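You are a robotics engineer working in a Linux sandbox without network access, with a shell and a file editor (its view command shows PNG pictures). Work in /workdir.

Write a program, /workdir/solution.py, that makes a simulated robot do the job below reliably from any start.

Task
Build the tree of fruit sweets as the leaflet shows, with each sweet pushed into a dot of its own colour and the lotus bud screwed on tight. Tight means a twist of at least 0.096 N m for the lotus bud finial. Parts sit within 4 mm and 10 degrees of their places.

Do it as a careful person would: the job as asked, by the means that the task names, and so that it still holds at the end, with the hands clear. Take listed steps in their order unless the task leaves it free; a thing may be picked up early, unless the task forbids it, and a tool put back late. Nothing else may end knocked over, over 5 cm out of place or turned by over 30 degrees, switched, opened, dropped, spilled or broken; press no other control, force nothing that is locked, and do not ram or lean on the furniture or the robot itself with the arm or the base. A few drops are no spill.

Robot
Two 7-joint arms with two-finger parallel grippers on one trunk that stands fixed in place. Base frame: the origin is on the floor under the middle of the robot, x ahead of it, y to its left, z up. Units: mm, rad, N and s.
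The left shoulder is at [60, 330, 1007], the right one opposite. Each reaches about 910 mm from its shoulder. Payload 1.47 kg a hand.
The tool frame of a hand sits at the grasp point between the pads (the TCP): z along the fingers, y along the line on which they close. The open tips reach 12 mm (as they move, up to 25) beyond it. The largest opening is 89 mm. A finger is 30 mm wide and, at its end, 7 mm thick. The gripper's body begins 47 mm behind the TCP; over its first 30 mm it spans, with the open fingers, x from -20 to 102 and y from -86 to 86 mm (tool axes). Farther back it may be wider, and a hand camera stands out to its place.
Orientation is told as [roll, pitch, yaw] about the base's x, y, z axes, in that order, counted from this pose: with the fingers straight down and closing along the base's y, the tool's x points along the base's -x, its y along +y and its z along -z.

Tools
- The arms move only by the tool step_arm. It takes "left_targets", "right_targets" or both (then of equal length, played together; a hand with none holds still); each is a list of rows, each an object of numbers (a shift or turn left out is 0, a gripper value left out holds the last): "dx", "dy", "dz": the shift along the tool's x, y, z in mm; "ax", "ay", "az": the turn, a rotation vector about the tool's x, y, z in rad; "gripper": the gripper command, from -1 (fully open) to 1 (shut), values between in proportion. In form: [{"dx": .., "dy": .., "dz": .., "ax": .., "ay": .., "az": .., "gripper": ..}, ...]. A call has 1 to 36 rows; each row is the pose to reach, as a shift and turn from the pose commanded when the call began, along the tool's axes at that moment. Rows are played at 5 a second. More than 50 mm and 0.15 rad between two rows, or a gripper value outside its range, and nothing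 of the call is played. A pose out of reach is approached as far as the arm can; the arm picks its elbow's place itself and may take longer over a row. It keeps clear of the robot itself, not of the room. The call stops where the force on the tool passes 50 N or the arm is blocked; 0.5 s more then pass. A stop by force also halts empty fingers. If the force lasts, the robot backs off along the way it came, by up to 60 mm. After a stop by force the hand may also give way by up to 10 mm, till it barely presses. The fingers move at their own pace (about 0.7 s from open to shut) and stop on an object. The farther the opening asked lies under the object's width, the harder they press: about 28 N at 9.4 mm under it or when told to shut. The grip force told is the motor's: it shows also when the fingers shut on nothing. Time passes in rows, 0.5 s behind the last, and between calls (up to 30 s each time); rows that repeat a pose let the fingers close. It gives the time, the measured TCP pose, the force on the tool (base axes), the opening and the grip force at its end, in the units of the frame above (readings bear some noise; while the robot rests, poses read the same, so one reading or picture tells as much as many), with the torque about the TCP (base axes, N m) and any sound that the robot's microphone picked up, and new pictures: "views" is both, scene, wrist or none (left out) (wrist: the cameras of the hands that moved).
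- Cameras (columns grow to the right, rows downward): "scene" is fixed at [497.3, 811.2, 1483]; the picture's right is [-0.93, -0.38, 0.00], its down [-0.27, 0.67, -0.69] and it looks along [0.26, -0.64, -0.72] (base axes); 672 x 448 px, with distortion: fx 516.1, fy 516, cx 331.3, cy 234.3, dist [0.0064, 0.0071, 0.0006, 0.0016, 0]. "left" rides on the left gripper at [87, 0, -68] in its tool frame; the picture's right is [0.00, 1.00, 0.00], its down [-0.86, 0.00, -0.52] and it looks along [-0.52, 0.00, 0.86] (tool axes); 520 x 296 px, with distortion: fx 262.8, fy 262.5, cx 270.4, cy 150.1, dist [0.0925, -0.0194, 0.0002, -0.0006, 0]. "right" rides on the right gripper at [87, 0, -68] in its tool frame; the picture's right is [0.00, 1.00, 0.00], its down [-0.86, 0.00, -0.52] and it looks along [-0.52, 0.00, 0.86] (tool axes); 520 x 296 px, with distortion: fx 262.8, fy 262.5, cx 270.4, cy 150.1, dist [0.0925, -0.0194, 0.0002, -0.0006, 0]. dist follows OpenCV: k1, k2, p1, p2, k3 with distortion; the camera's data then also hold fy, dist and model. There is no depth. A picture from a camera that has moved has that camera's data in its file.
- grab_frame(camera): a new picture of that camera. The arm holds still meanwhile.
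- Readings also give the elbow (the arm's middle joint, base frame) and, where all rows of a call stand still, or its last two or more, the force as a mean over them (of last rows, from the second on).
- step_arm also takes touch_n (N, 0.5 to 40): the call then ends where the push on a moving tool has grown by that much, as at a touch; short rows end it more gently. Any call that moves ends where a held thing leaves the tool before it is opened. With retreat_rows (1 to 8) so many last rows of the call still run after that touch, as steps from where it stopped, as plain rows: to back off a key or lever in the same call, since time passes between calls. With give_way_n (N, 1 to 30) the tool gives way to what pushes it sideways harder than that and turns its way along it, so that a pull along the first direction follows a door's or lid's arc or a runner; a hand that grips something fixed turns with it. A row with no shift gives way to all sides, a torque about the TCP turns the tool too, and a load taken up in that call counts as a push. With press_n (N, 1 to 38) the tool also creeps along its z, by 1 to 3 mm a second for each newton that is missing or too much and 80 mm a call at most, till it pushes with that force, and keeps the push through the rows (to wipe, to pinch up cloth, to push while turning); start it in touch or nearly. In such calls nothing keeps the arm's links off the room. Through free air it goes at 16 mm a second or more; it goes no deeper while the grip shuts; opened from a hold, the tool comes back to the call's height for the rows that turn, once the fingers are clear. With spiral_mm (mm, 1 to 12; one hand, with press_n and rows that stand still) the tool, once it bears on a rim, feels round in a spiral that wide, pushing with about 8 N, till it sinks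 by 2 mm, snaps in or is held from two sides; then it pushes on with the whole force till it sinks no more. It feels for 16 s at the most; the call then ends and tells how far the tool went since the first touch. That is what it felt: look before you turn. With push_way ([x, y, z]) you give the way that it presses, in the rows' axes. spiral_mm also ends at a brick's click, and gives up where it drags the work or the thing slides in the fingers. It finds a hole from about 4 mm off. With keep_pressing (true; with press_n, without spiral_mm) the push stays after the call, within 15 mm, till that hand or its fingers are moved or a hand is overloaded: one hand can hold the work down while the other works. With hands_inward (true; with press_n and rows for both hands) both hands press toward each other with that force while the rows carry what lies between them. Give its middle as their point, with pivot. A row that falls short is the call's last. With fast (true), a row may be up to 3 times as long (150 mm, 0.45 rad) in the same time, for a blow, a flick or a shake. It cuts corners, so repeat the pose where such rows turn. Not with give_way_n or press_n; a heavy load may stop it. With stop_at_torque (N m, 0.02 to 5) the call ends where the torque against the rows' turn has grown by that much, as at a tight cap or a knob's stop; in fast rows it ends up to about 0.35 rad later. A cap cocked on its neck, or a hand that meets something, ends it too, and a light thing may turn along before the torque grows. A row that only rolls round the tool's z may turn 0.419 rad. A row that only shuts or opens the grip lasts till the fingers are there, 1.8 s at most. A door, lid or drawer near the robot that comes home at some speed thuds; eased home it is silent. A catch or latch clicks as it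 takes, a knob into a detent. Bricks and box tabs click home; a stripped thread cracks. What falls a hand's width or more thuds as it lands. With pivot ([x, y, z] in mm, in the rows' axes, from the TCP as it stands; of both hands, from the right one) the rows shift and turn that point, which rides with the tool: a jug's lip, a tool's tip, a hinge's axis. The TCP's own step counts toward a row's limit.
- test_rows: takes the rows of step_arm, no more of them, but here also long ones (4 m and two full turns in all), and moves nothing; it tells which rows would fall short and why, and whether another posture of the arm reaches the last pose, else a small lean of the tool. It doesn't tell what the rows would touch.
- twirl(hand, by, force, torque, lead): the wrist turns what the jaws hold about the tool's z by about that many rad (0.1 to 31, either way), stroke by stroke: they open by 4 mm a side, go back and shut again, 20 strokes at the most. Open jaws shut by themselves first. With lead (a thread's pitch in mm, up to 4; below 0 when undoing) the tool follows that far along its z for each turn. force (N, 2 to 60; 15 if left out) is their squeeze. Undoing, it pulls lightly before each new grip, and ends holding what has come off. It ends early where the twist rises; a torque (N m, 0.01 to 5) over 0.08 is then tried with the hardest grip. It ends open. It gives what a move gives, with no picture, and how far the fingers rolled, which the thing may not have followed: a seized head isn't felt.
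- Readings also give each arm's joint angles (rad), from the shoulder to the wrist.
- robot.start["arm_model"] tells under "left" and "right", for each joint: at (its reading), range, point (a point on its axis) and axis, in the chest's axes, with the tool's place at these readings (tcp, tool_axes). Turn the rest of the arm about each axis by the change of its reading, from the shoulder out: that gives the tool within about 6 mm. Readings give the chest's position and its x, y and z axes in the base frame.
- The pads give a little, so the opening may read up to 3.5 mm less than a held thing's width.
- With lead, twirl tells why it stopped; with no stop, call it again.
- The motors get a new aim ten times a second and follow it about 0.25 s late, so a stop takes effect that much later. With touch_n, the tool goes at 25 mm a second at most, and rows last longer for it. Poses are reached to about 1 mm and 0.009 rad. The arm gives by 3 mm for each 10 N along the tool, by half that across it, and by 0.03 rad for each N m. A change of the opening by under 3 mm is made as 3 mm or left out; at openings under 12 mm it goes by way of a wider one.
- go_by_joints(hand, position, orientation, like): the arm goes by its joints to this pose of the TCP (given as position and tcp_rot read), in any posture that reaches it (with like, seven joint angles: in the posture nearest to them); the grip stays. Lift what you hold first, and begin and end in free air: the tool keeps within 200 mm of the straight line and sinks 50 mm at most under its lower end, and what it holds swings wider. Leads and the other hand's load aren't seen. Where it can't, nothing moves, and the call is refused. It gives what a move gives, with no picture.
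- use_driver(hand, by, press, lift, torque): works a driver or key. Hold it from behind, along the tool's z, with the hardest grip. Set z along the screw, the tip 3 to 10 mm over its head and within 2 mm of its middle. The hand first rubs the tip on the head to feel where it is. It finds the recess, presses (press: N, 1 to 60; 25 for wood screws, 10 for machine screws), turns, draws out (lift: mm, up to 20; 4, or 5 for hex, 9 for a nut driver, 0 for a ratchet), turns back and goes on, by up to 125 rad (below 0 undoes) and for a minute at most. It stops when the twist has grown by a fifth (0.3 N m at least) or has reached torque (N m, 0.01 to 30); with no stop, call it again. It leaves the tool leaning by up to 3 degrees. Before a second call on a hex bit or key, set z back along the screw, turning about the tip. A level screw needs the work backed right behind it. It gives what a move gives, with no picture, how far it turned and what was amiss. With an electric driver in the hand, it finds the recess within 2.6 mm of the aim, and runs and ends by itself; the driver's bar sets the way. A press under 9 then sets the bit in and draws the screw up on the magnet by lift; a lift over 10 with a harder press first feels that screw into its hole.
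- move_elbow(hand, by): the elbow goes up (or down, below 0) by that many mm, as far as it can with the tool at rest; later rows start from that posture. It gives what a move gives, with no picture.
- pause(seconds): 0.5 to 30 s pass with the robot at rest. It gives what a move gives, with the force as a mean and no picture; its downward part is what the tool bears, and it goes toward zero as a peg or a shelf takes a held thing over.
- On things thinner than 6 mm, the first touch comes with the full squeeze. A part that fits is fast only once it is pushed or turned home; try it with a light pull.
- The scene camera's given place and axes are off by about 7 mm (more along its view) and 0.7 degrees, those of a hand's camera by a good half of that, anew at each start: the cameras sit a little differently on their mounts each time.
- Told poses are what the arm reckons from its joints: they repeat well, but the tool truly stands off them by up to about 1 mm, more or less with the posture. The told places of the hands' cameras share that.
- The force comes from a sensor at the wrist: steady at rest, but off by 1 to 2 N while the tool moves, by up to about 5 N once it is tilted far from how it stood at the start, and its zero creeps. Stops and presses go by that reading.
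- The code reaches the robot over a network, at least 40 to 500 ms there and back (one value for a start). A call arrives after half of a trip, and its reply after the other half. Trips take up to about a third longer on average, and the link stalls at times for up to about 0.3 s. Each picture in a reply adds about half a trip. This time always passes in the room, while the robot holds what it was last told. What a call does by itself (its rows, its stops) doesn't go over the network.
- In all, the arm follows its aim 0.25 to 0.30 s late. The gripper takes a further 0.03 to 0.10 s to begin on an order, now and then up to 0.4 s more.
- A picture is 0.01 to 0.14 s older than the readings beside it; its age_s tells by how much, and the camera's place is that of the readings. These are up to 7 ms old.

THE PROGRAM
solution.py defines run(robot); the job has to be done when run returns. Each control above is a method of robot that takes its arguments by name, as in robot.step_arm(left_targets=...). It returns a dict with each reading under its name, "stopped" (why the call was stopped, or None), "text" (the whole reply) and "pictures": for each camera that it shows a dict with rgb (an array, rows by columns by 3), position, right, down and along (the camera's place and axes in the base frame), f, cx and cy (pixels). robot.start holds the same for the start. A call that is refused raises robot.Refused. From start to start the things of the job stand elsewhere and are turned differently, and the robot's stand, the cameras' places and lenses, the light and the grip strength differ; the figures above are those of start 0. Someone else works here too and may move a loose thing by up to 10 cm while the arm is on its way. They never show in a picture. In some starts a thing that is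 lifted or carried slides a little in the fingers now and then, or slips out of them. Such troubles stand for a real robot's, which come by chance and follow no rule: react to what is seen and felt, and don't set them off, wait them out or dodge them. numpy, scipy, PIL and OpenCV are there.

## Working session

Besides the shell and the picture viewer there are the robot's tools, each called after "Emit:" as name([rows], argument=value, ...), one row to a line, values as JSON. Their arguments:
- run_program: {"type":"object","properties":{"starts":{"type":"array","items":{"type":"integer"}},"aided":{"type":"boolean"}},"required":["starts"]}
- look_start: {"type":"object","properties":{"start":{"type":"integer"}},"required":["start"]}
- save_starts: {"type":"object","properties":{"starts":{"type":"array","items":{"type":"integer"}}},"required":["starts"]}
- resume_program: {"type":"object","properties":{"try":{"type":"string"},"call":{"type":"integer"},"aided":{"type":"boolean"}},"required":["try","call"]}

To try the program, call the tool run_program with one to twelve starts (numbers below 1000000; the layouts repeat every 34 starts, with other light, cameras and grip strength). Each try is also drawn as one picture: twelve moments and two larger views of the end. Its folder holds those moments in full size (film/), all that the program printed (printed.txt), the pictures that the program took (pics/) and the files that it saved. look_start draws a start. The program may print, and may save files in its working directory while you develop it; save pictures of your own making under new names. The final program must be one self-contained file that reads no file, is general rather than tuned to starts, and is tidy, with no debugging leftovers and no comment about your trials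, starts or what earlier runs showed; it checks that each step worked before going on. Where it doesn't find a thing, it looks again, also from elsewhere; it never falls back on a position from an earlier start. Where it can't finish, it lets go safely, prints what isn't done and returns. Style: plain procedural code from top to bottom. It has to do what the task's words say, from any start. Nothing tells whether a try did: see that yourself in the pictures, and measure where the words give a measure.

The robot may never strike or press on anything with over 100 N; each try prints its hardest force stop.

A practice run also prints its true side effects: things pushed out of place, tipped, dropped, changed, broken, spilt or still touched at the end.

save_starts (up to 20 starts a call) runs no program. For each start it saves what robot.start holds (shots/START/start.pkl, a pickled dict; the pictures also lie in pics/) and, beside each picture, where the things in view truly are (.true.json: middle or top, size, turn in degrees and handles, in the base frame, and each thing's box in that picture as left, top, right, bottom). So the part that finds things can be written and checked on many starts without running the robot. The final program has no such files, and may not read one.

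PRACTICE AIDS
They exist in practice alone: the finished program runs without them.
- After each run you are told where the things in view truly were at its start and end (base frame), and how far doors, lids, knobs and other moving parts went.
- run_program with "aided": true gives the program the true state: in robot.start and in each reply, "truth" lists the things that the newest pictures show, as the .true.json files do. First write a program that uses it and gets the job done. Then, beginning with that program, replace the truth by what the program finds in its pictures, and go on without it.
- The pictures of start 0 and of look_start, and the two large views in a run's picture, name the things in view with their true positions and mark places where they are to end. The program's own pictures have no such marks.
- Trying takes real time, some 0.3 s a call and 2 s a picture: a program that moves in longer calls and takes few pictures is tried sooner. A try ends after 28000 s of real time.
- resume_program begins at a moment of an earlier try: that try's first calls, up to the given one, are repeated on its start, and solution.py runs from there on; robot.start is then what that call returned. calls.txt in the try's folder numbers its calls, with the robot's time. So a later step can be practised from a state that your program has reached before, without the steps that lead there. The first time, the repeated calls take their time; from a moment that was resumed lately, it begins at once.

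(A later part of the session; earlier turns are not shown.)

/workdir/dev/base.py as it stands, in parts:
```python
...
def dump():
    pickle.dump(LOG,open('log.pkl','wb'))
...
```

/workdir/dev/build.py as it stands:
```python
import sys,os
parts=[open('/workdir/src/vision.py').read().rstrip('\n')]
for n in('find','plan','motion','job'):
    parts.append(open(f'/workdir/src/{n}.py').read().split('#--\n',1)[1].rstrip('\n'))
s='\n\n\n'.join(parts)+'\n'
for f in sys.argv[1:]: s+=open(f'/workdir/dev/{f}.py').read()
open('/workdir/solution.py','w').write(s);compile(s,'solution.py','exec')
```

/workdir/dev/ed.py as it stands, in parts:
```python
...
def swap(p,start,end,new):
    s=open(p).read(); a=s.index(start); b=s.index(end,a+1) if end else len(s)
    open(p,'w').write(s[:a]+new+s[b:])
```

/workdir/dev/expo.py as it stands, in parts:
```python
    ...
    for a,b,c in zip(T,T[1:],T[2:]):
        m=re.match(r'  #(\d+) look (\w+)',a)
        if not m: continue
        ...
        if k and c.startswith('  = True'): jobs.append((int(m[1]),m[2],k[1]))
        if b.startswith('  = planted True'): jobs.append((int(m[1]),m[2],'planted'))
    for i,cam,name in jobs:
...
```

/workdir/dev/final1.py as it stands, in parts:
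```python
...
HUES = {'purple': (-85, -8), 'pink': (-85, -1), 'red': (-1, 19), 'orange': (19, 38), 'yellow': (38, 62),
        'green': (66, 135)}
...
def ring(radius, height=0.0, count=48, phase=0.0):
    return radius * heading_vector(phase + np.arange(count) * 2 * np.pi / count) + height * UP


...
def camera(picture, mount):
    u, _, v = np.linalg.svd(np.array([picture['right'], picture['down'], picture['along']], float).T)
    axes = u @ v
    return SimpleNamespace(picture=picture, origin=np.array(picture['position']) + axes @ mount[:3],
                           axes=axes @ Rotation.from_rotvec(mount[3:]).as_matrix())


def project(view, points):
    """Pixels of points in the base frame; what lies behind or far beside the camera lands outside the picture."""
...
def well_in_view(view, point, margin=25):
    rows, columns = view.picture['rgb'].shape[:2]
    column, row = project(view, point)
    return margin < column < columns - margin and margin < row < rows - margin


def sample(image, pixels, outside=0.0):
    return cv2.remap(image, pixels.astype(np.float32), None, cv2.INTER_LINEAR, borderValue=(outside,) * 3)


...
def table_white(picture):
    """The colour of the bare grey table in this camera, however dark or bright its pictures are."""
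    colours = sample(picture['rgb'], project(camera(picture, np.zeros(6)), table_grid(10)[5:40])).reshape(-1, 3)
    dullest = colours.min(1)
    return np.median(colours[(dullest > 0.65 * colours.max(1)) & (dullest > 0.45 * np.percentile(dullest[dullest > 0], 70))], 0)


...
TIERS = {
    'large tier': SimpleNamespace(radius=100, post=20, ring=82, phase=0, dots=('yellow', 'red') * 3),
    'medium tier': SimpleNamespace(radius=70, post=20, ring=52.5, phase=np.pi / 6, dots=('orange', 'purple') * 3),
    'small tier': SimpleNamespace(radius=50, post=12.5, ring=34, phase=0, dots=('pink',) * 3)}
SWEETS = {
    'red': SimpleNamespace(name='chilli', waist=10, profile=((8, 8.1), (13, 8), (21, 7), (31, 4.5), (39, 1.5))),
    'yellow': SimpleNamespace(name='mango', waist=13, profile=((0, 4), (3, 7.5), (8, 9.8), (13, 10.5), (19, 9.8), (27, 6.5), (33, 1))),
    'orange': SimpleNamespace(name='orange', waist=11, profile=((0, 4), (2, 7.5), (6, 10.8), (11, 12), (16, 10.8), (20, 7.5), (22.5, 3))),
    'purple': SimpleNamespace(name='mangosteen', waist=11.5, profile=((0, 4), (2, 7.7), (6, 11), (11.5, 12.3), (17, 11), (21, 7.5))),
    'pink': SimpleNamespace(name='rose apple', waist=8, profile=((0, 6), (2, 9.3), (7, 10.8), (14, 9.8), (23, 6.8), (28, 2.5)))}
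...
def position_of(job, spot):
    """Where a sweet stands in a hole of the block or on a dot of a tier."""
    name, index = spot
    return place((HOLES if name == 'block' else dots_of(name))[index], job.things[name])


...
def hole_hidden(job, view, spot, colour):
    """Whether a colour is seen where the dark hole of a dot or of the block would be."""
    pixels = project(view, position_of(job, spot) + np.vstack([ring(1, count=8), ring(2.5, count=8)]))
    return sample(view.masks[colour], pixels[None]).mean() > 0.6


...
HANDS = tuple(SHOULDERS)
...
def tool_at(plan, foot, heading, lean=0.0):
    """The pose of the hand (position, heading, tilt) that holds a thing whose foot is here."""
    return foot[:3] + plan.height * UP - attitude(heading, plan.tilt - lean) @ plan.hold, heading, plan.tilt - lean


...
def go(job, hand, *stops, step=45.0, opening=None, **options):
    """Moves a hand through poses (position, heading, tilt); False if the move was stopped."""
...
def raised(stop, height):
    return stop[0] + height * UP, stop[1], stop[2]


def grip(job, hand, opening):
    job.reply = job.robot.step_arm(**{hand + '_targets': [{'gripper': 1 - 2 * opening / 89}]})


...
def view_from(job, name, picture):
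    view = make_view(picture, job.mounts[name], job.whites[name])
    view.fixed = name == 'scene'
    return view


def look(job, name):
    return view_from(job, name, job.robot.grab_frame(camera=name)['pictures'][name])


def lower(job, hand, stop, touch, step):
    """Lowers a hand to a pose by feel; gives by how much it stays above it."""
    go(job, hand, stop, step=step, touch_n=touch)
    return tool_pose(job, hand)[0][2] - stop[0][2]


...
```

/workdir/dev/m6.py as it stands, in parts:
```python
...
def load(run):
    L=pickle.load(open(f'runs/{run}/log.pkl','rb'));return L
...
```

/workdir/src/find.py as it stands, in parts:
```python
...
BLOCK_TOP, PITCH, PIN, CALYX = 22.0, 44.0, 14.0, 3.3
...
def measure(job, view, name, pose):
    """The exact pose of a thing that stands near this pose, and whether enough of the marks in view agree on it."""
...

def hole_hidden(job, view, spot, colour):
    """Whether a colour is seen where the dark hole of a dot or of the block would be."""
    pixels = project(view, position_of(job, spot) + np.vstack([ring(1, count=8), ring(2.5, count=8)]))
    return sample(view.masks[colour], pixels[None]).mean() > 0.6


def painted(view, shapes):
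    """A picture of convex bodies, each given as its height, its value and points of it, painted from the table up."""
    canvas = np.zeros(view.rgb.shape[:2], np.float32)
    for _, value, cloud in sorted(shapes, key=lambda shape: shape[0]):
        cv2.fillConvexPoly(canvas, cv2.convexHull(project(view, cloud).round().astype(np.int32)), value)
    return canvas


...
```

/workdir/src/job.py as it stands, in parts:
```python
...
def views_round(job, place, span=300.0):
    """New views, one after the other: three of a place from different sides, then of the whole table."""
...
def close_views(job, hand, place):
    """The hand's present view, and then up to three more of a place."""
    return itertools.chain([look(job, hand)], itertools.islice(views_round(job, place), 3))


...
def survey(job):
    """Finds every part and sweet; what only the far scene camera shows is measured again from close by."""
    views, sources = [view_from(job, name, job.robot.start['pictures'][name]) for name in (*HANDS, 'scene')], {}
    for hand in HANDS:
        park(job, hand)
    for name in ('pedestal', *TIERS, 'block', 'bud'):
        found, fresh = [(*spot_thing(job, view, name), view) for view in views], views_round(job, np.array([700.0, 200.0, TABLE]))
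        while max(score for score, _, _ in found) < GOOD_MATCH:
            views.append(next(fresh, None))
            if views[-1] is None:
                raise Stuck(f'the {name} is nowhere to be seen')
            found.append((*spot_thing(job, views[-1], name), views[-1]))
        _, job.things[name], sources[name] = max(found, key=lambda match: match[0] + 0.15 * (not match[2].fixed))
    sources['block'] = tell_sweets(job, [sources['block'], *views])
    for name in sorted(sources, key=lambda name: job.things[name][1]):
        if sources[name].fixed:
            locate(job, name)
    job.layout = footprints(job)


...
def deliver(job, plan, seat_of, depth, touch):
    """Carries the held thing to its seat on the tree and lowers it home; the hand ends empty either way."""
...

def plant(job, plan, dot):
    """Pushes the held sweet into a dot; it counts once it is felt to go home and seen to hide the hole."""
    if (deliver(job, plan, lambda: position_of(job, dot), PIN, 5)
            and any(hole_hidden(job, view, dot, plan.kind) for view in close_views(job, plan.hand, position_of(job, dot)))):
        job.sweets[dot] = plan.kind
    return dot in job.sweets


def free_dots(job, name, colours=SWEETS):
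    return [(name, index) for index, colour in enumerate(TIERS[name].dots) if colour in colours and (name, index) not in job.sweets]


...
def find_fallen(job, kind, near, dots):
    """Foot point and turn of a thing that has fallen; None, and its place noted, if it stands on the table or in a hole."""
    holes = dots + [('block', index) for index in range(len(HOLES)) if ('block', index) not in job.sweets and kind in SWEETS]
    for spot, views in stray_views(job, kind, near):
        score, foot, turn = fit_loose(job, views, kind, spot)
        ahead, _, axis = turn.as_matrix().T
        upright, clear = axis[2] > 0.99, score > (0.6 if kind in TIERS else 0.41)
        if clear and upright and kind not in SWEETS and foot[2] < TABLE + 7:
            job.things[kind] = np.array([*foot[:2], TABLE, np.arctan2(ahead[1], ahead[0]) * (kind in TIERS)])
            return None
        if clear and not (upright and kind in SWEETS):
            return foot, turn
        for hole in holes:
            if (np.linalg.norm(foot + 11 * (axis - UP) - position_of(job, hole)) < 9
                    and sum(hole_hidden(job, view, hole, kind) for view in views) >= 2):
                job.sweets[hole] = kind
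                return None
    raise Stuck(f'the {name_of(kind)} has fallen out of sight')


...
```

View /workdir/v/a.png

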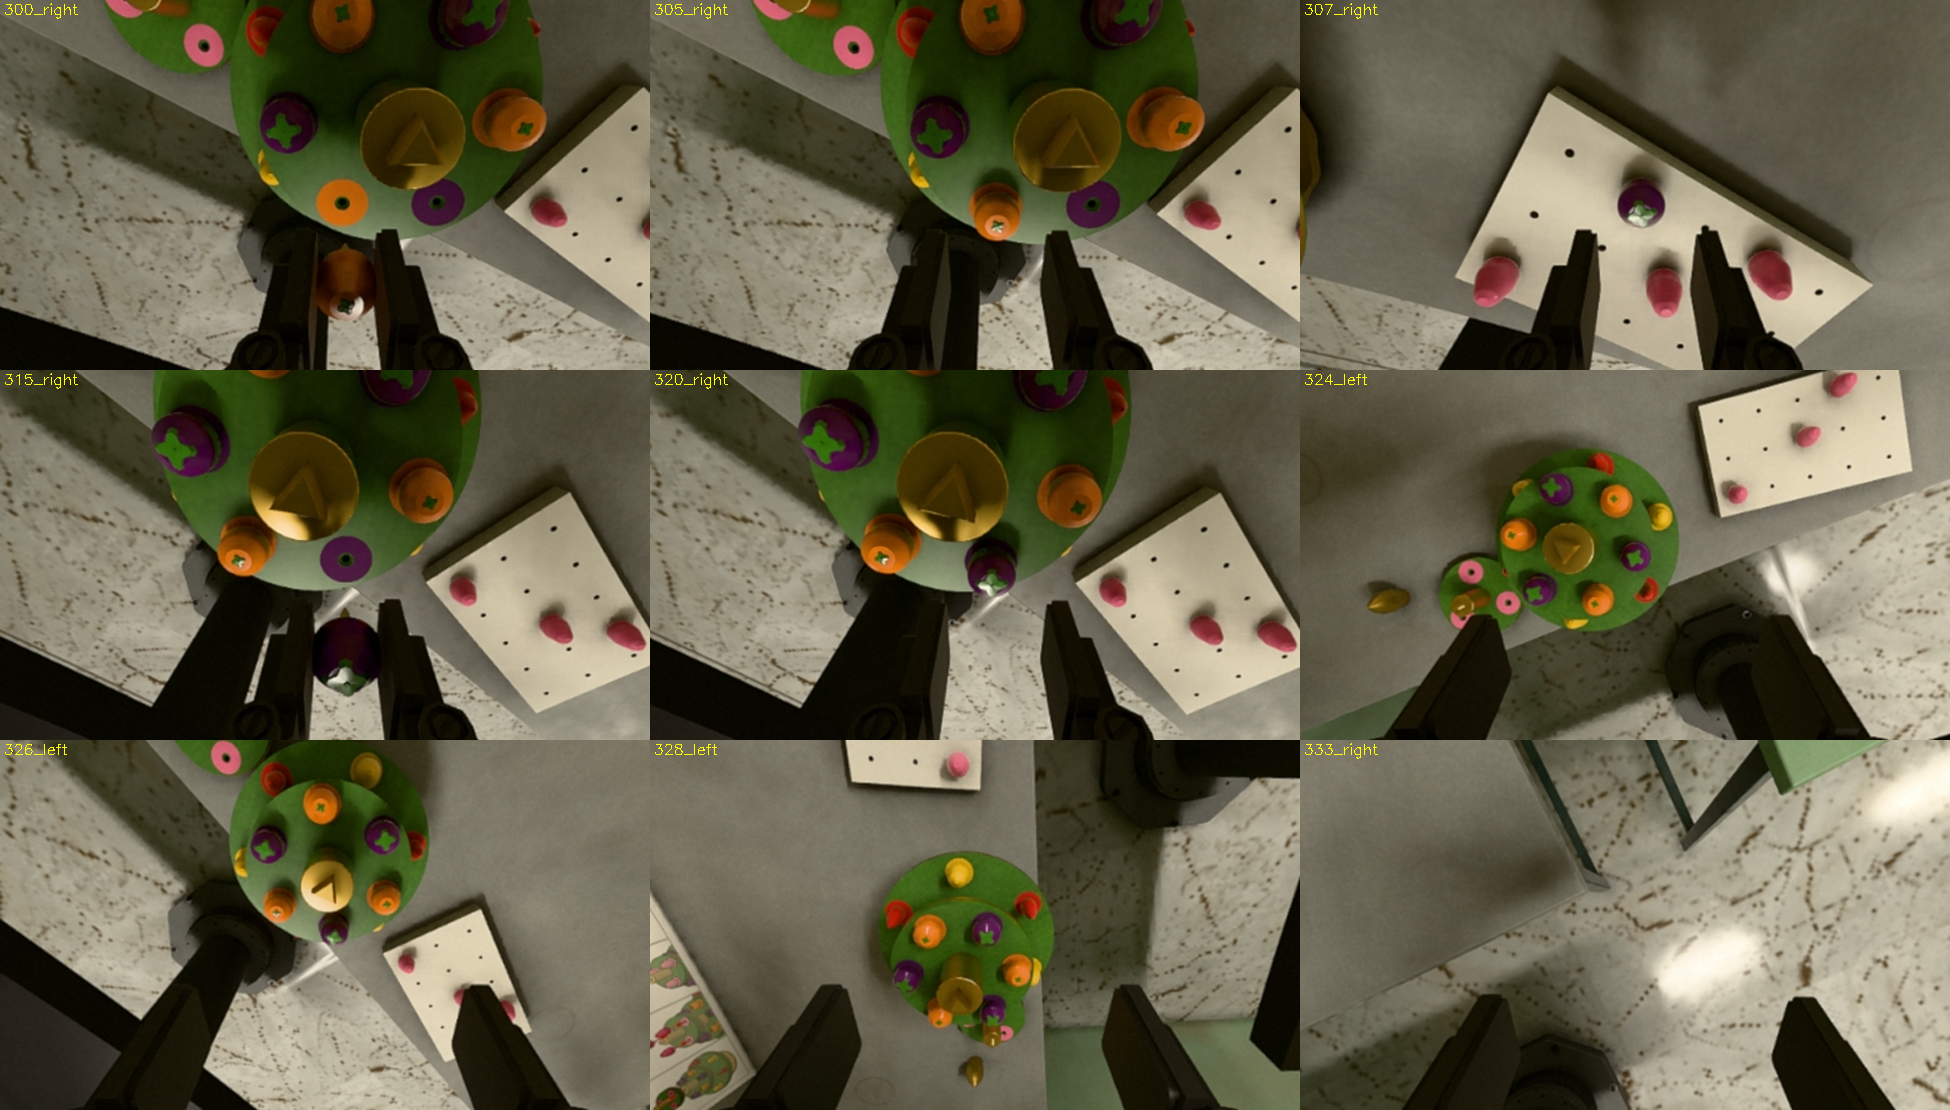

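```bash
cd /workdir; cat > dev/hh.py <<'E'
import sys,pickle,glob,re
sys.path.insert(0,'/workdir/src')
from job import *
R=[]
for f in sorted(glob.glob('/workdir/runs/023*/log.pkl')+glob.glob('/workdir/runs/017*/log.pkl')):
    L=pickle.load(open(f,'rb')); T=open(f.replace('log.pkl','dev.txt')).read().split('\n')
    post={int(re.match(r'  #(\d+)',a)[1]) for a,b in zip(T,T[1:]) if b.startswith('  = planted') and re.match(r'  #(\d+) look',a)}
    for i,(name,kw,r,st) in enumerate(L[:-1]):
        if name!='grab_frame' or kw['camera']=='scene' or not st or len(st['tree'])<2: continue
        job=SimpleNamespace(**L[i+1][3]); top=st['tree'][-1]
        if top not in job.things: continue
        dots=[(top,k) for k in range(len(TIERS[top].dots))]
        cam=camera(r['pictures'][kw['camera']],job.mounts[kw['camera']])
        dots=[d for d in dots if well_in_view(cam,position_of(job,d),20)]
        if not dots or np.linalg.norm(cam.origin-job.things[top][:3])>420: continue
        R.append((f.split('/')[3],i,kw['camera'],r['pictures'][kw['camera']],L[i+1][3],dots,i in post,st['sweets']))
pickle.dump(R,open('/tmp/hh.pkl','wb')); print(len(R))
E
python dev/hh.py; cat > /tmp/hh2.py <<'E'
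import sys,pickle
sys.path.insert(0,'/workdir/src')
from job import *
R=pickle.load(open('/tmp/hh.pkl','rb')); rng=np.random.default_rng(0)
tiles={True:[],False:[]}
for run,i,cam,pic,st,dots,post,before in R:
    job=SimpleNamespace(**st)
    ds=[d for d in dots if TIERS[d[0]].dots[d[1]]=='purple']
    if not ds: continue
    v=view_from(job,cam,pic)
    for d in ds:
        filled=d in job.sweets; h=hole_hidden(job,v,d,'purple')
        c=project(v,position_of(job,d)); s=0.22*np.linalg.norm(project(v,position_of(job,d)+[14,0,0])-c)+0.22*np.linalg.norm(project(v,position_of(job,d)+[0,14,0])-c)
        g=np.stack(np.meshgrid(np.linspace(-4,4,72),np.linspace(-4,4,72)),-1)*s+c
        t=np.clip(sample(v.rgb,g)*170,0,255).astype(np.uint8)[...,::-1].copy()
        cv2.circle(t,(36,36),1,(255,255,255),-1)
        if filled and not h: tiles[True].append(t)
        if not filled: tiles[False].append(t)
print({k:len(x) for k,x in tiles.items()})
rows=[]
for k in (True,False):
    T=[tiles[k][j] for j in rng.permutation(len(tiles[k]))[:100]]
    T+=[T[0]*0]*(100-len(T)); rows+=[np.hstack(T[j:j+20]) for j in range(0,100,20)]+[np.full((8,1440,3),255,np.uint8)]
cv2.imwrite('/workdir/v/a.png',np.vstack(rows))
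E
python /tmp/hh2.py
```

```text
931
{True: 165, False: 377}
```

View /workdir/v/a.png

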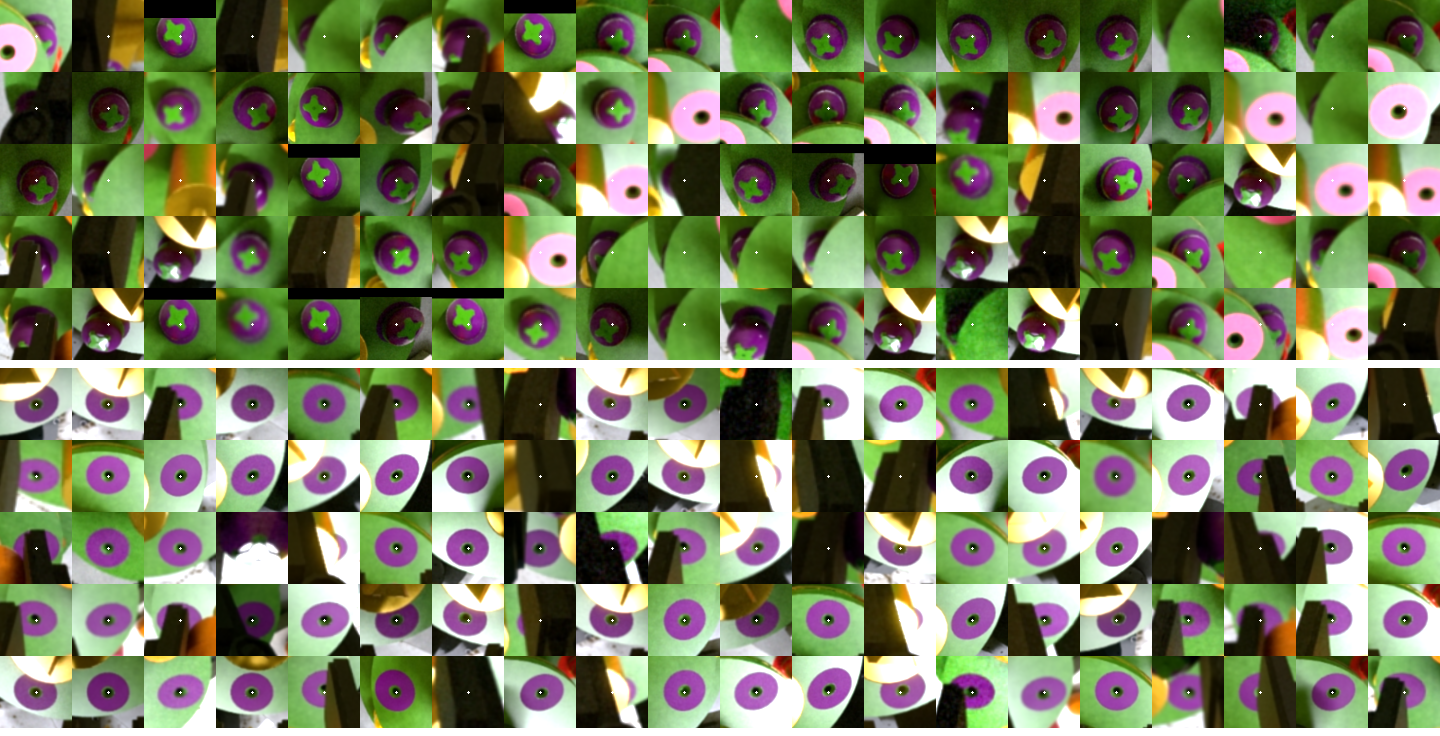

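```bash
cd /workdir; cat > /tmp/hh3.py <<'E'
import sys,pickle,collections
sys.path.insert(0,'/workdir/src')
from job import *
R=pickle.load(open('/tmp/hh.pkl','rb')); D=collections.defaultdict(list)
for run,i,cam,pic,st,dots,post,before in R:
    job=SimpleNamespace(**st); top=dots[0][0]
    if any(n in job.things and n!=top and job.things[n][2]>job.things[top][2] for n in TIERS): continue
    v=view_from(job,cam,pic)
    for d in dots:
        col=TIERS[top].dots[d[1]]; p=position_of(job,d)
        px=project(v,p+np.vstack([ring(1,count=8),ring(2.5,count=8)]))[None]
        rgb=sample(v.rgb,px); h,s,val=cv2.split(cv2.cvtColor(rgb,cv2.COLOR_RGB2HSV)); h=(h+120)%360-120
        lo,hi=HUES[col]
        f_old=sample(v.masks[col],px).mean(); f_g=sample(v.masks['green'],px).mean()
        f_len=((h>lo)&(h<hi)&(s>0.3)&(s*val>0.03)).mean()
        rim=project(v,p+ring(8,count=16))[None]
        f_rim=sample(v.masks[col],rim).mean(); f_rg=sample(v.masks['green'],rim).mean()
        dark=val[0,:8].mean()/np.median(sample(v.rgb,rim).max(-1))
        D[col,d in job.sweets].append((f_old,f_g,f_len,f_rim,f_rg,dark,post and d not in before,i,int(run[9:])))
pickle.dump(dict(D),open('/tmp/hh3.pkl','wb'))
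np.set_printoptions(suppress=True,precision=2,linewidth=200)
for col in SWEETS:
    for filled in (True,False):
        A=np.array(D[col,filled],float); new=A[:,6]>0
        print(col,filled,len(A),'old',(A[:,0]>0.6).mean().round(3),'lenient',(A[:,2]>0.6).mean().round(3),'col+green',(A[:,0]+A[:,1]>0.9).mean().round(3),'len+green',(A[:,2]+A[:,1]>0.8).mean().round(3),
          '| just planted',new.sum(),new.any() and np.percentile(A[new,0],[0,5,10,50]),new.any() and np.percentile(A[new,2],[0,5,10,50]))
A=np.array(D['purple',False],float); print(A[A[:,2]+A[:,1]>0.8][:25])
A=np.array(D['purple',True],float); print(A[(A[:,2]<0.6)&(A[:,1]>0.2)][:25])
E
python /tmp/hh3.py
```

```text
red True 326 old 0.678 lenient 0.693 col+green 0.521 len+green 0.66 | just planted 66 [0.81 0.89 0.92 1.  ] [0.81 0.89 0.94 1.  ]
red False 502 old 0.122 lenient 0.118 col+green 0.062 len+green 0.124 | just planted 110 [0.   0.   0.   0.02] [0. 0. 0. 0.]
yellow True 314 old 0.962 lenient 0.987 col+green 0.959 len+green 0.984 | just planted 66 [0.98 1.   1.   1.  ] [1. 1. 1. 1.]
yellow False 534 old 0.21 lenient 0.26 col+green 0.335 len+green 0.633 | just planted 128 [0.   0.   0.   0.18] [0.   0.   0.   0.25]
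orange True 310 old 0.939 lenient 0.948 col+green 0.897 len+green 0.932 | just planted 62 [0.89 1.   1.   1.  ] [0.88 1.   1.   1.  ]
orange False 341 old 0.053 lenient 0.059 col+green 0.053 len+green 0.076 | just planted 132 [0.   0.   0.   0.14] [0.   0.   0.   0.19]
purple True 283 old 0.625 lenient 0.629 col+green 0.53 len+green 0.693 | just planted 62 [0.61 0.65 0.73 0.99] [0.44 0.63 0.75 1.  ]
purple False 376 old 0.003 lenient 0.005 col+green 0.035 len+green 0.098 | just planted 150 [0. 0. 0. 0.] [0. 0. 0. 0.]
pink True 294 old 0.895 lenient 0.895 col+green 0.833 len+green 0.874 | just planted 59 [0.72 0.95 1.   1.  ] [0.75 0.98 1.   1.  ]
pink False 286 old 0.0 lenient 0.007 col+green 0.087 len+green 0.126 | just planted 60 [0. 0. 0. 0.] [0. 0. 0. 0.]
[[  0.08   0.74   0.12   0.23   0.67   0.69   0.   189.   112.  ]
 [  0.     0.98   0.     1.     0.     0.22   1.   208.   112.  ]
 [  0.     0.86   0.     1.     0.     0.24   0.   207.   113.  ]
 [  0.     1.     0.     0.     0.97   0.78   0.   221.   116.  ]
 [  0.     0.89   0.     0.62   0.     0.42   1.   240.   117.  ]
 [  0.     1.     0.     1.     0.     0.28   0.   259.   118.  ]
 [  0.     1.     0.     1.     0.     0.3    1.   264.   118.  ]
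 [  0.     0.85   0.     0.6    0.     0.45   1.   240.   119.  ]
 [  0.     1.     0.     0.59   0.06   1.66   0.   316.   119.  ]
 [  0.     0.85   0.     1.     0.     0.23   0.   188.   123.  ]
 [  0.     0.81   0.     1.     0.     0.29   0.   195.   123.  ]
 [  0.     0.99   0.     0.69   0.21   1.57   0.   195.   123.  ]
 [  0.     0.81   0.     1.     0.     0.21   0.   176.   315.  ]
 [  0.     0.81   0.     1.     0.     0.23   0.   190.   315.  ]
 [  0.     0.84   0.     1.     0.     0.28   0.   218.   315.  ]
 [  0.     0.82   0.     1.     0.     0.22   0.   193.   318.  ]
 [  0.     0.82   0.     1.     0.     0.27   1.   212.   318.  ]
 [  0.     0.89   0.     0.94   0.     0.25   1.   226.   318.  ]
 [  0.     0.99   0.     1.     0.     0.34   0.   235.   318.  ]
 [  0.     0.86   0.     1.     0.     0.23   0.   168.   321.  ]
 [  0.     0.8    0.     1.     0.     0.19   0.   182.   321.  ]
 [  0.     0.86   0.     1.     0.     0.27   0.   204.   321.  ]
 [  0.     0.95   0.     0.97   0.     0.26   0.   218.   321.  ]
 [  0.     0.86   0.     0.91   0.     0.37   1.   223.   321.  ]
 [  0.     1.     0.     0.54   0.14   1.63   0.   257.   321.  ]]
[[  0.27   0.6    0.31   0.62   0.36   1.01   0.   203.   112.  ]
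 [  0.43   0.42   0.44   0.73   0.24   1.02   0.   208.   112.  ]
 [  0.3    0.51   0.19   0.6    0.31   1.22   0.   276.   112.  ]
 [  0.1    0.72   0.06   0.54   0.27   1.43   0.   276.   112.  ]
 [  0.03   0.92   0.     0.73   0.26   1.3    0.   276.   112.  ]
 [  0.27   0.7    0.25   0.69   0.29   1.35   0.   221.   113.  ]
 [  0.22   0.66   0.19   0.69   0.3    1.25   0.   226.   113.  ]
 [  0.19   0.71   0.19   0.69   0.25   1.43   0.   237.   113.  ]
 [  0.12   0.81   0.12   0.67   0.31   1.29   0.   242.   113.  ]
 [  0.31   0.57   0.31   0.69   0.31   1.04   0.   204.   116.  ]
 [  0.49   0.29   0.5    0.62   0.31   0.94   0.   317.   117.  ]
 [  0.02   0.94   0.06   0.56   0.27   1.51   0.   280.   118.  ]
 [  0.34   0.21   0.38   0.5    0.31   0.79   0.   293.   119.  ]
 [  0.33   0.45   0.38   0.54   0.37   1.01   0.   298.   119.  ]
 [  0.43   0.26   0.44   0.69   0.27   0.92   0.   316.   119.  ]
 [  0.16   0.57   0.12   0.62   0.34   1.24   0.   318.   119.  ]
 [  0.03   0.88   0.06   0.63   0.37   1.69   0.   330.   119.  ]
 [  0.21   0.75   0.19   0.66   0.25   1.05   0.   335.   119.  ]
 [  0.     0.39   0.     0.     0.35   1.01   0.   340.   119.  ]
 [  0.15   0.77   0.12   0.67   0.31   1.28   0.   305.   122.  ]
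 [  0.17   0.69   0.12   0.62   0.25   1.29   0.   310.   122.  ]
 [  0.     1.     0.     0.58   0.2    1.58   0.   333.   122.  ]
 [  0.14   0.6    0.12   0.63   0.26   1.4    0.   333.   122.  ]
 [  0.48   0.32   0.5    0.62   0.29   0.89   0.   208.   123.  ]
 [  0.45   0.41   0.44   0.69   0.25   0.93   0.   213.   123.  ]]
```

```bash
cd /workdir; python - <<'E'
import sys
sys.path.insert(0,'dev'); from ed import *
swap('src/find.py','def hole_hidden(','def painted(','''def hole_hidden(job, view, spot, colour):
    """Whether a sweet's colour, or its green calyx amid that colour, is seen where a dark hole would be."""
    hole, rim = (project(view, position_of(job, spot) + ring(radius, count=16))[None] for radius in (2, 8))
    own, green, around = (sample(view.masks[its], pixels).mean() for its, pixels in ((colour, hole), ('green', hole), (colour, rim)))
    inner, outer = (np.median(sample(view.rgb, pixels).max(-1)) for pixels in (hole, rim))
    return own > 0.6 or (own + green > 0.6 and around > 0.4 and inner > 0.8 * outer)


''')
E
sed -n '/^def hole_hidden/,/^def painted/p' src/find.py
cat > /tmp/hh4.py <<'E'
import sys,pickle,collections
sys.path.insert(0,'/workdir/'+sys.argv[1])
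from job import *
R=pickle.load(open('/tmp/hh.pkl','rb')); D=collections.defaultdict(list)
for run,i,cam,pic,st,dots,post,before in R:
    job=SimpleNamespace(**st); top=dots[0][0]
    if any(n in job.things and n!=top and job.things[n][2]>job.things[top][2] for n in TIERS): continue
    v=view_from(job,cam,pic)
    for d in dots:
        col=TIERS[top].dots[d[1]]
        D[col,'new' if post and d in job.sweets and d not in before else str(d in job.sweets)].append(hole_hidden(job,v,d,col))
print(*[f'{k}: {sum(x)}/{len(x)}' for k,x in sorted(D.items())],sep='\n')
E
python /tmp/hh4.py src > /tmp/n.txt & python /tmp/hh4.py src_old4 > /tmp/o.txt; wait; paste /tmp/o.txt /tmp/n.txt
```

```text
def hole_hidden(job, view, spot, colour):
    """Whether a sweet's colour, or its green calyx amid that colour, is seen where a dark hole would be."""
    hole, rim = (project(view, position_of(job, spot) + ring(radius, count=16))[None] for radius in (2, 8))
    own, green, around = (sample(view.masks[its], pixels).mean() for its, pixels in ((colour, hole), ('green', hole), (colour, rim)))
    inner, outer = (np.median(sample(view.rgb, pixels).max(-1)) for pixels in (hole, rim))
    return own > 0.6 or (own + green > 0.6 and around > 0.4 and inner > 0.8 * outer)


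def painted(view, shapes):
('orange', 'False'): 18/341	('orange', 'False'): 20/341
('orange', 'True'): 231/248	('orange', 'True'): 232/248
('orange', 'new'): 62/62	('orange', 'new'): 62/62
('pink', 'False'): 0/286	('pink', 'False'): 1/286
('pink', 'True'): 204/235	('pink', 'True'): 203/235
('pink', 'new'): 59/59	('pink', 'new'): 58/59
('purple', 'False'): 1/376	('purple', 'False'): 10/376
('purple', 'True'): 115/221	('purple', 'True'): 166/221
('purple', 'new'): 62/62	('purple', 'new'): 57/62
('red', 'False'): 61/502	('red', 'False'): 66/502
('red', 'True'): 155/260	('red', 'True'): 155/260
('red', 'new'): 66/66	('red', 'new'): 66/66
('yellow', 'False'): 114/534	('yellow', 'False'): 125/534
('yellow', 'True'): 238/248	('yellow', 'True'): 237/248
('yellow', 'new'): 66/66	('yellow', 'new'): 66/66
```

```bash
cd /workdir; python - <<'E'
import sys
sys.path.insert(0,'dev'); from ed import *
swap('src/find.py','def hole_hidden(','def painted(','''def hole_cover(job, view, spot, colour):
    """1 if a sweet's colour, or its green calyx amid that colour, is seen over a hole; -1 if the dark hole is seen; else 0."""
    foot = position_of(job, spot)
    hole, rim = (project(view, foot + points)[None] for points in (np.vstack([ring(1, count=8), ring(2.5, count=8)]), ring(8, count=16)))
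    own, green, around = (sample(view.masks[its], pixels).mean() for its, pixels in ((colour, hole), ('green', hole), (colour, rim)))
    inner, outer = (np.median(sample(view.rgb, pixels).max(-1)) for pixels in (hole, rim))
    if own > 0.6 or (own + green > 0.6 and around > 0.4 and inner > 0.8 * outer):
        return 1
    return -1 if around > 0.85 and inner < 0.65 * outer else 0


''')
swap('src/job.py','def plant(','def free_dots(','''def plant(job, plan, dot):
    """Pushes the held sweet into a dot; it counts once it is felt to go home, unless the hole is then seen open twice."""
    if deliver(job, plan, lambda: position_of(job, dot), PIN, 5):
        covers = (hole_cover(job, view, dot, plan.kind) for view in close_views(job, plan.hand, position_of(job, dot)))
        if sum(itertools.takewhile(lambda cover: cover < 1, covers)) > -2:
            job.sweets[dot] = plan.kind
    return dot in job.sweets


''')
sub('src/job.py',"""sum(hole_hidden(job, view, hole, kind) for view in views) >= 2):
                job.sweets[hole] = kind
                return None
""","""sum(hole_cover(job, view, hole, kind) for view in views) >= 2):
                job.sweets[hole] = kind
                return None
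    for dot in dots:
        if sum(hole_cover(job, view, dot, kind) for view in itertools.islice(views_round(job, position_of(job, dot), 210), 3)) >= 2:
            job.sweets[dot] = kind
            return None
""")
E
grep -n hole_hidden src/*.py
cat > /tmp/hh5.py <<'E'
import sys,pickle,collections,json
sys.path.insert(0,'/workdir/src')
from job import *
R=pickle.load(open('/tmp/hh.pkl','rb')); D=collections.defaultdict(collections.Counter); tiles=collections.defaultdict(list); rng=np.random.default_rng(0)
for run,i,cam,pic,st,dots,post,before in R:
    job=SimpleNamespace(**st); top=dots[0][0]
    if any(n in job.things and n!=top and job.things[n][2]>job.things[top][2] for n in TIERS): continue
    v=view_from(job,cam,pic)
    for d in dots:
        col=TIERS[top].dots[d[1]]; h=hole_cover(job,v,d,col); filled=d in job.sweets
        D[col,'new' if post and filled and d not in before else str(filled)][h]+=1
        if h==(-1 if filled else 1):
            c=project(v,position_of(job,d)); s=0.22*np.linalg.norm(project(v,position_of(job,d)+[14,0,0])-c)+0.22*np.linalg.norm(project(v,position_of(job,d)+[0,14,0])-c)
            t=np.clip(sample(v.rgb,np.stack(np.meshgrid(np.linspace(-4,4,72),np.linspace(-4,4,72)),-1)*s+c)*150,0,255).astype(np.uint8)[...,::-1].copy()
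            cv2.circle(t,(36,36),1,(255,0,0),-1); tiles[filled].append(t)
print(*[f'{k}: {dict(sorted(x.items()))}' for k,x in sorted(D.items())],sep='\n')
rows=[]
for k,n in ((True,20),(False,100)):
    T=[tiles[k][j] for j in rng.permutation(len(tiles[k]))[:n]]
    T+=[np.zeros((72,72,3),np.uint8)]*(n-len(T)); rows+=[np.hstack(T[j:j+20]) for j in range(0,n,20)]+[np.full((8,1440,3),255,np.uint8)]
cv2.imwrite('/workdir/v/a.png',np.vstack(rows))
def load(k):
    p=json.load(open(f'/workdir/runs/024_start438/pics/{k}.json')); p['rgb']=cv2.imread(f'/workdir/runs/024_start438/pics/{k}.png')[...,::-1].copy(); return p
job=SimpleNamespace(things={'medium tier':np.array([603,173,832,np.radians(27)])},sweets={('medium tier',k):c for k,c in enumerate(TIERS['medium tier'].dots)},mounts={h:np.zeros(6) for h in HANDS},whites={h:table_white(load('000_'+h)) for h in HANDS})
for k in '315_right 320_right 324_left 326_left 328_left'.split():
    v=view_from(job,k[4:],load(k)); p,ok=measure(job,v,'medium tier',job.things['medium tier']); job.things['medium tier']=p
    print(k,ok,p.round(1),[(position_of(job,d)[:2].round(),hole_cover(job,v,d,'purple')) for d,c in job.sweets.items() if c=='purple'])
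E
python /tmp/hh5.py
```

```text
('orange', 'False'): {-1: 205, 0: 118, 1: 18}
('orange', 'True'): {-1: 1, 0: 16, 1: 231}
('orange', 'new'): {1: 62}
('pink', 'False'): {-1: 160, 0: 126}
('pink', 'True'): {0: 31, 1: 204}
('pink', 'new'): {1: 59}
('purple', 'False'): {-1: 187, 0: 180, 1: 9}
('purple', 'True'): {0: 55, 1: 166}
('purple', 'new'): {1: 62}
('red', 'False'): {-1: 392, 0: 47, 1: 63}
('red', 'True'): {-1: 9, 0: 96, 1: 155}
('red', 'new'): {1: 66}
('yellow', 'False'): {-1: 326, 0: 93, 1: 115}
('yellow', 'True'): {0: 11, 1: 237}
('yellow', 'new'): {1: 66}
315_right True [6.036e+02 1.704e+02 8.320e+02 5.000e-01] [(array([577., 216.]), 1), (array([577., 125.]), -1), (array([656., 170.]), 0)]
320_right True [6.033e+02 1.700e+02 8.320e+02 5.000e-01] [(array([579., 217.]), 1), (array([575., 126.]), 1), (array([656., 167.]), 0)]
324_left True [6.063e+02 1.724e+02 8.320e+02 5.000e-01] [(array([582., 219.]), 1), (array([578., 128.]), 1), (array([659., 170.]), 1)]
326_left True [6.018e+02 1.741e+02 8.320e+02 5.000e-01] [(array([578., 221.]), 1), (array([574., 130.]), 0), (array([654., 172.]), 1)]
328_left True [6.051e+02 1.682e+02 8.320e+02 5.000e-01] [(array([581., 215.]), 1), (array([577., 124.]), 1), (array([658., 166.]), 1)]
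```

View /workdir/v/a.png

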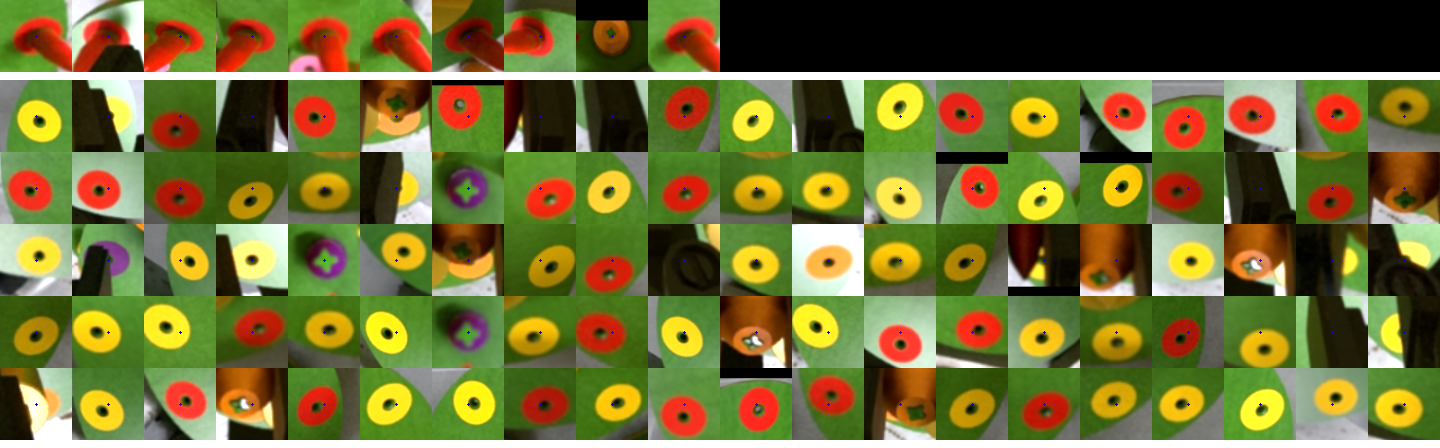

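```bash
cd /workdir; cat dev/inject.py; cat dev/d1.py; sed -n 1,30p dev/drop.py | cut -c1-200
```

```text
# ---- development: lets things go on purpose, to practise the recovery
DEV.skip, DEV.done, DEV.rng = set(), {}, None
_go, _recover, _free = go, recover, free_dots
def go(job, hand, *stops, step=45.0, **options):
    plan = job.holding
    if DEV.rng is None and 'bud' in job.things: DEV.rng = np.random.default_rng(int(job.things['bud'][0] * 10 + job.things['bud'][1]))
    if plan and step == 30 and not hasattr(plan, 'source') and not hasattr(plan, 'tossed'):
        plan.tossed = True
        count = DEV.done.get(plan.kind, 0)
        if count < (2 if plan.kind in SWEETS else 1) and DEV.rng.random() < DROPS.get(plan.kind, DROPS['sweet']):
            DEV.done[plan.kind] = count + 1
            robot = job.robot
            def step_arm(**kw):
                rows = kw[hand + '_targets']; k = int(DEV.rng.integers(0, len(rows)) * DROPS['share'])
                rows = rows[:k + 3]; rows[k]['gripper'] = 1 - 2 * (plan.width + 16) / 89
                robot.step_arm(**{hand + '_targets': rows})
                r = dict(robot.step_arm(**{hand + '_targets': [{'dz': 0.0}] * 3})); r['stopped'] = 'the held thing left the tool'
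                print('INJECT', plan.kind, k, r[hand + '_position'])
                return r
            job.robot = SimpleNamespace(step_arm=step_arm)
            try: return _go(job, hand, *stops, step=step, **options)
            finally: job.robot = robot
    return _go(job, hand, *stops, step=step, **options)
def free_dots(job, name, colours=SWEETS):
    return [d for d in _free(job, name, colours) if d not in DEV.skip]
def recover(job, plan):
    try: _recover(job, plan)
    except Stuck as trouble:
        if plan.kind not in SWEETS: raise
        print('! ', trouble)
        if job.holding: put_away(job)
        DEV.skip.add(max(free_dots(job, job.tree[-1], [plan.kind]), key=lambda dot: distance(position_of(job, dot), SHOULDERS['right'])))

DROPS = {'large tier': 0.35, 'medium tier': 0.35, 'small tier': 0.35, 'bud': 0.6, 'pedestal': 0, 'sweet': 0.05, 'share': 1.0}
SLIDES = {'large tier': (0.3, 13), 'medium tier': (0.3, 13), 'small tier': (0.3, 13), 'bud': (0.5, 9), 'red': (0.15, 9), 'yellow': (0.15, 7), 'pink': (0.15, 7)}
_take = take
def take(job, plan, foot):
    chance, size = SLIDES.get(plan.kind, (0, 0))
    if DEV.rng is not None and not hasattr(plan, 'source') and DEV.rng.random() < chance:
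        slide = size * DEV.rng.uniform(0.5, 1); print('SLIDE', plan.kind, round(slide, 1))
        foot = foot[:3] + slide * UP
    return _take(job, plan, foot)


def run(robot):
    job = SimpleNamespace(robot=robot, reply=robot.start, things={}, sweets={}, tree=[], holding=None, working=None,
                          mounts={name: np.zeros(6) for name in robot.start['pictures']},
                          whites={name: table_white(picture) for name, picture in robot.start['pictures'].items()})
    job.aims = {hand: tool_pose(job, hand) for hand in HANDS}
    survey(job); calibrate(job, 'left')
    rng = np.random.default_rng(int(job.things['bud'][0] * 10))
    def fling(plan, at, speed, name):
        way = heading_vector(rng.uniform(-1.0, 1.0)); h = plan.put
        a = tool_at(plan.grasp, at - way * speed * 0.9, h, plan.tilt)
        travel(job, 'left', a, hanging=25)
        if not holds(job, plan): print('! SLIPPED', name)
        axes = job.aims['left'][1]; d = way @ axes * speed / 5
        rows = [dict(dx=float(d[0] * k), dy=float(d[1] * k), dz=float(d[2] * k)) for k in range(1, 7)]
        rows[2]['gripper'] = 1 - 2 * (plan.grasp.width + 14) / 89
        job.reply = robot.step_arm(left_targets=rows); job.aims['left'] = tool_pose(job, 'left'); job.holding = None
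        go(job, 'left', within_reach('left', *raised(aim_of(job, 'left'), 40)))
        job.reply = robot.pause(seconds=2)
        print('FLING', name, at, speed, way)
    def shots(at, n):
        for turn, tilt, span in ((0, 0.45, 330), (1.2, 0.2, 230), (-1.2, 0.2, 230))[:n]:
            view_of(job, 'left', at, turn, tilt, span)
    for name in ('small tier', 'bud'):
        at = np.array([700.0, 620.0, TABLE + (rng.choice([130, 190]) if name != 'bud' else rng.choice([15, 40, 90]))])
        if name != 'bud': at[:2] = job.things[name][:2] + [10, 0]
        plan = approach(job, name, lambda: plan_part(job, ['left'], name, at))
        take(job, plan, job.things[name]); job.things.pop(name)
        go(job, 'left', raised(aim_of(job, 'left'), 15))
```

```bash
cd /workdir; cat > dev/d2.py <<'E'

DROPS = {'large tier': 0, 'medium tier': 0, 'small tier': 0, 'bud': 0, 'pedestal': 0, 'sweet': 0, 'share': 1.0}
_settle = settle
def settle(job, plan, seat, depth, touch):
    if not hasattr(plan, 'source') and plan.kind not in DEV.done and DEV.rng.random() < (0.4 if plan.kind in SWEETS else 0.35):
        DEV.done[plan.kind] = 1
        height = DEV.rng.uniform(4, depth + 5)
        stop = tool_at(plan, seat, plan.put)
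        go(job, plan.hand, raised(stop, depth + 20), step=15)
        lower(job, plan.hand, raised(stop, height), touch, 2)
        grip(job, plan.hand, plan.width + 10)
        job.holding = None
        print('INJECT', plan.kind, round(height, 1))
        return False
    return _settle(job, plan, seat, depth, touch)
E
python dev/build.py wrap inject d2
```

```text
(no output)
```

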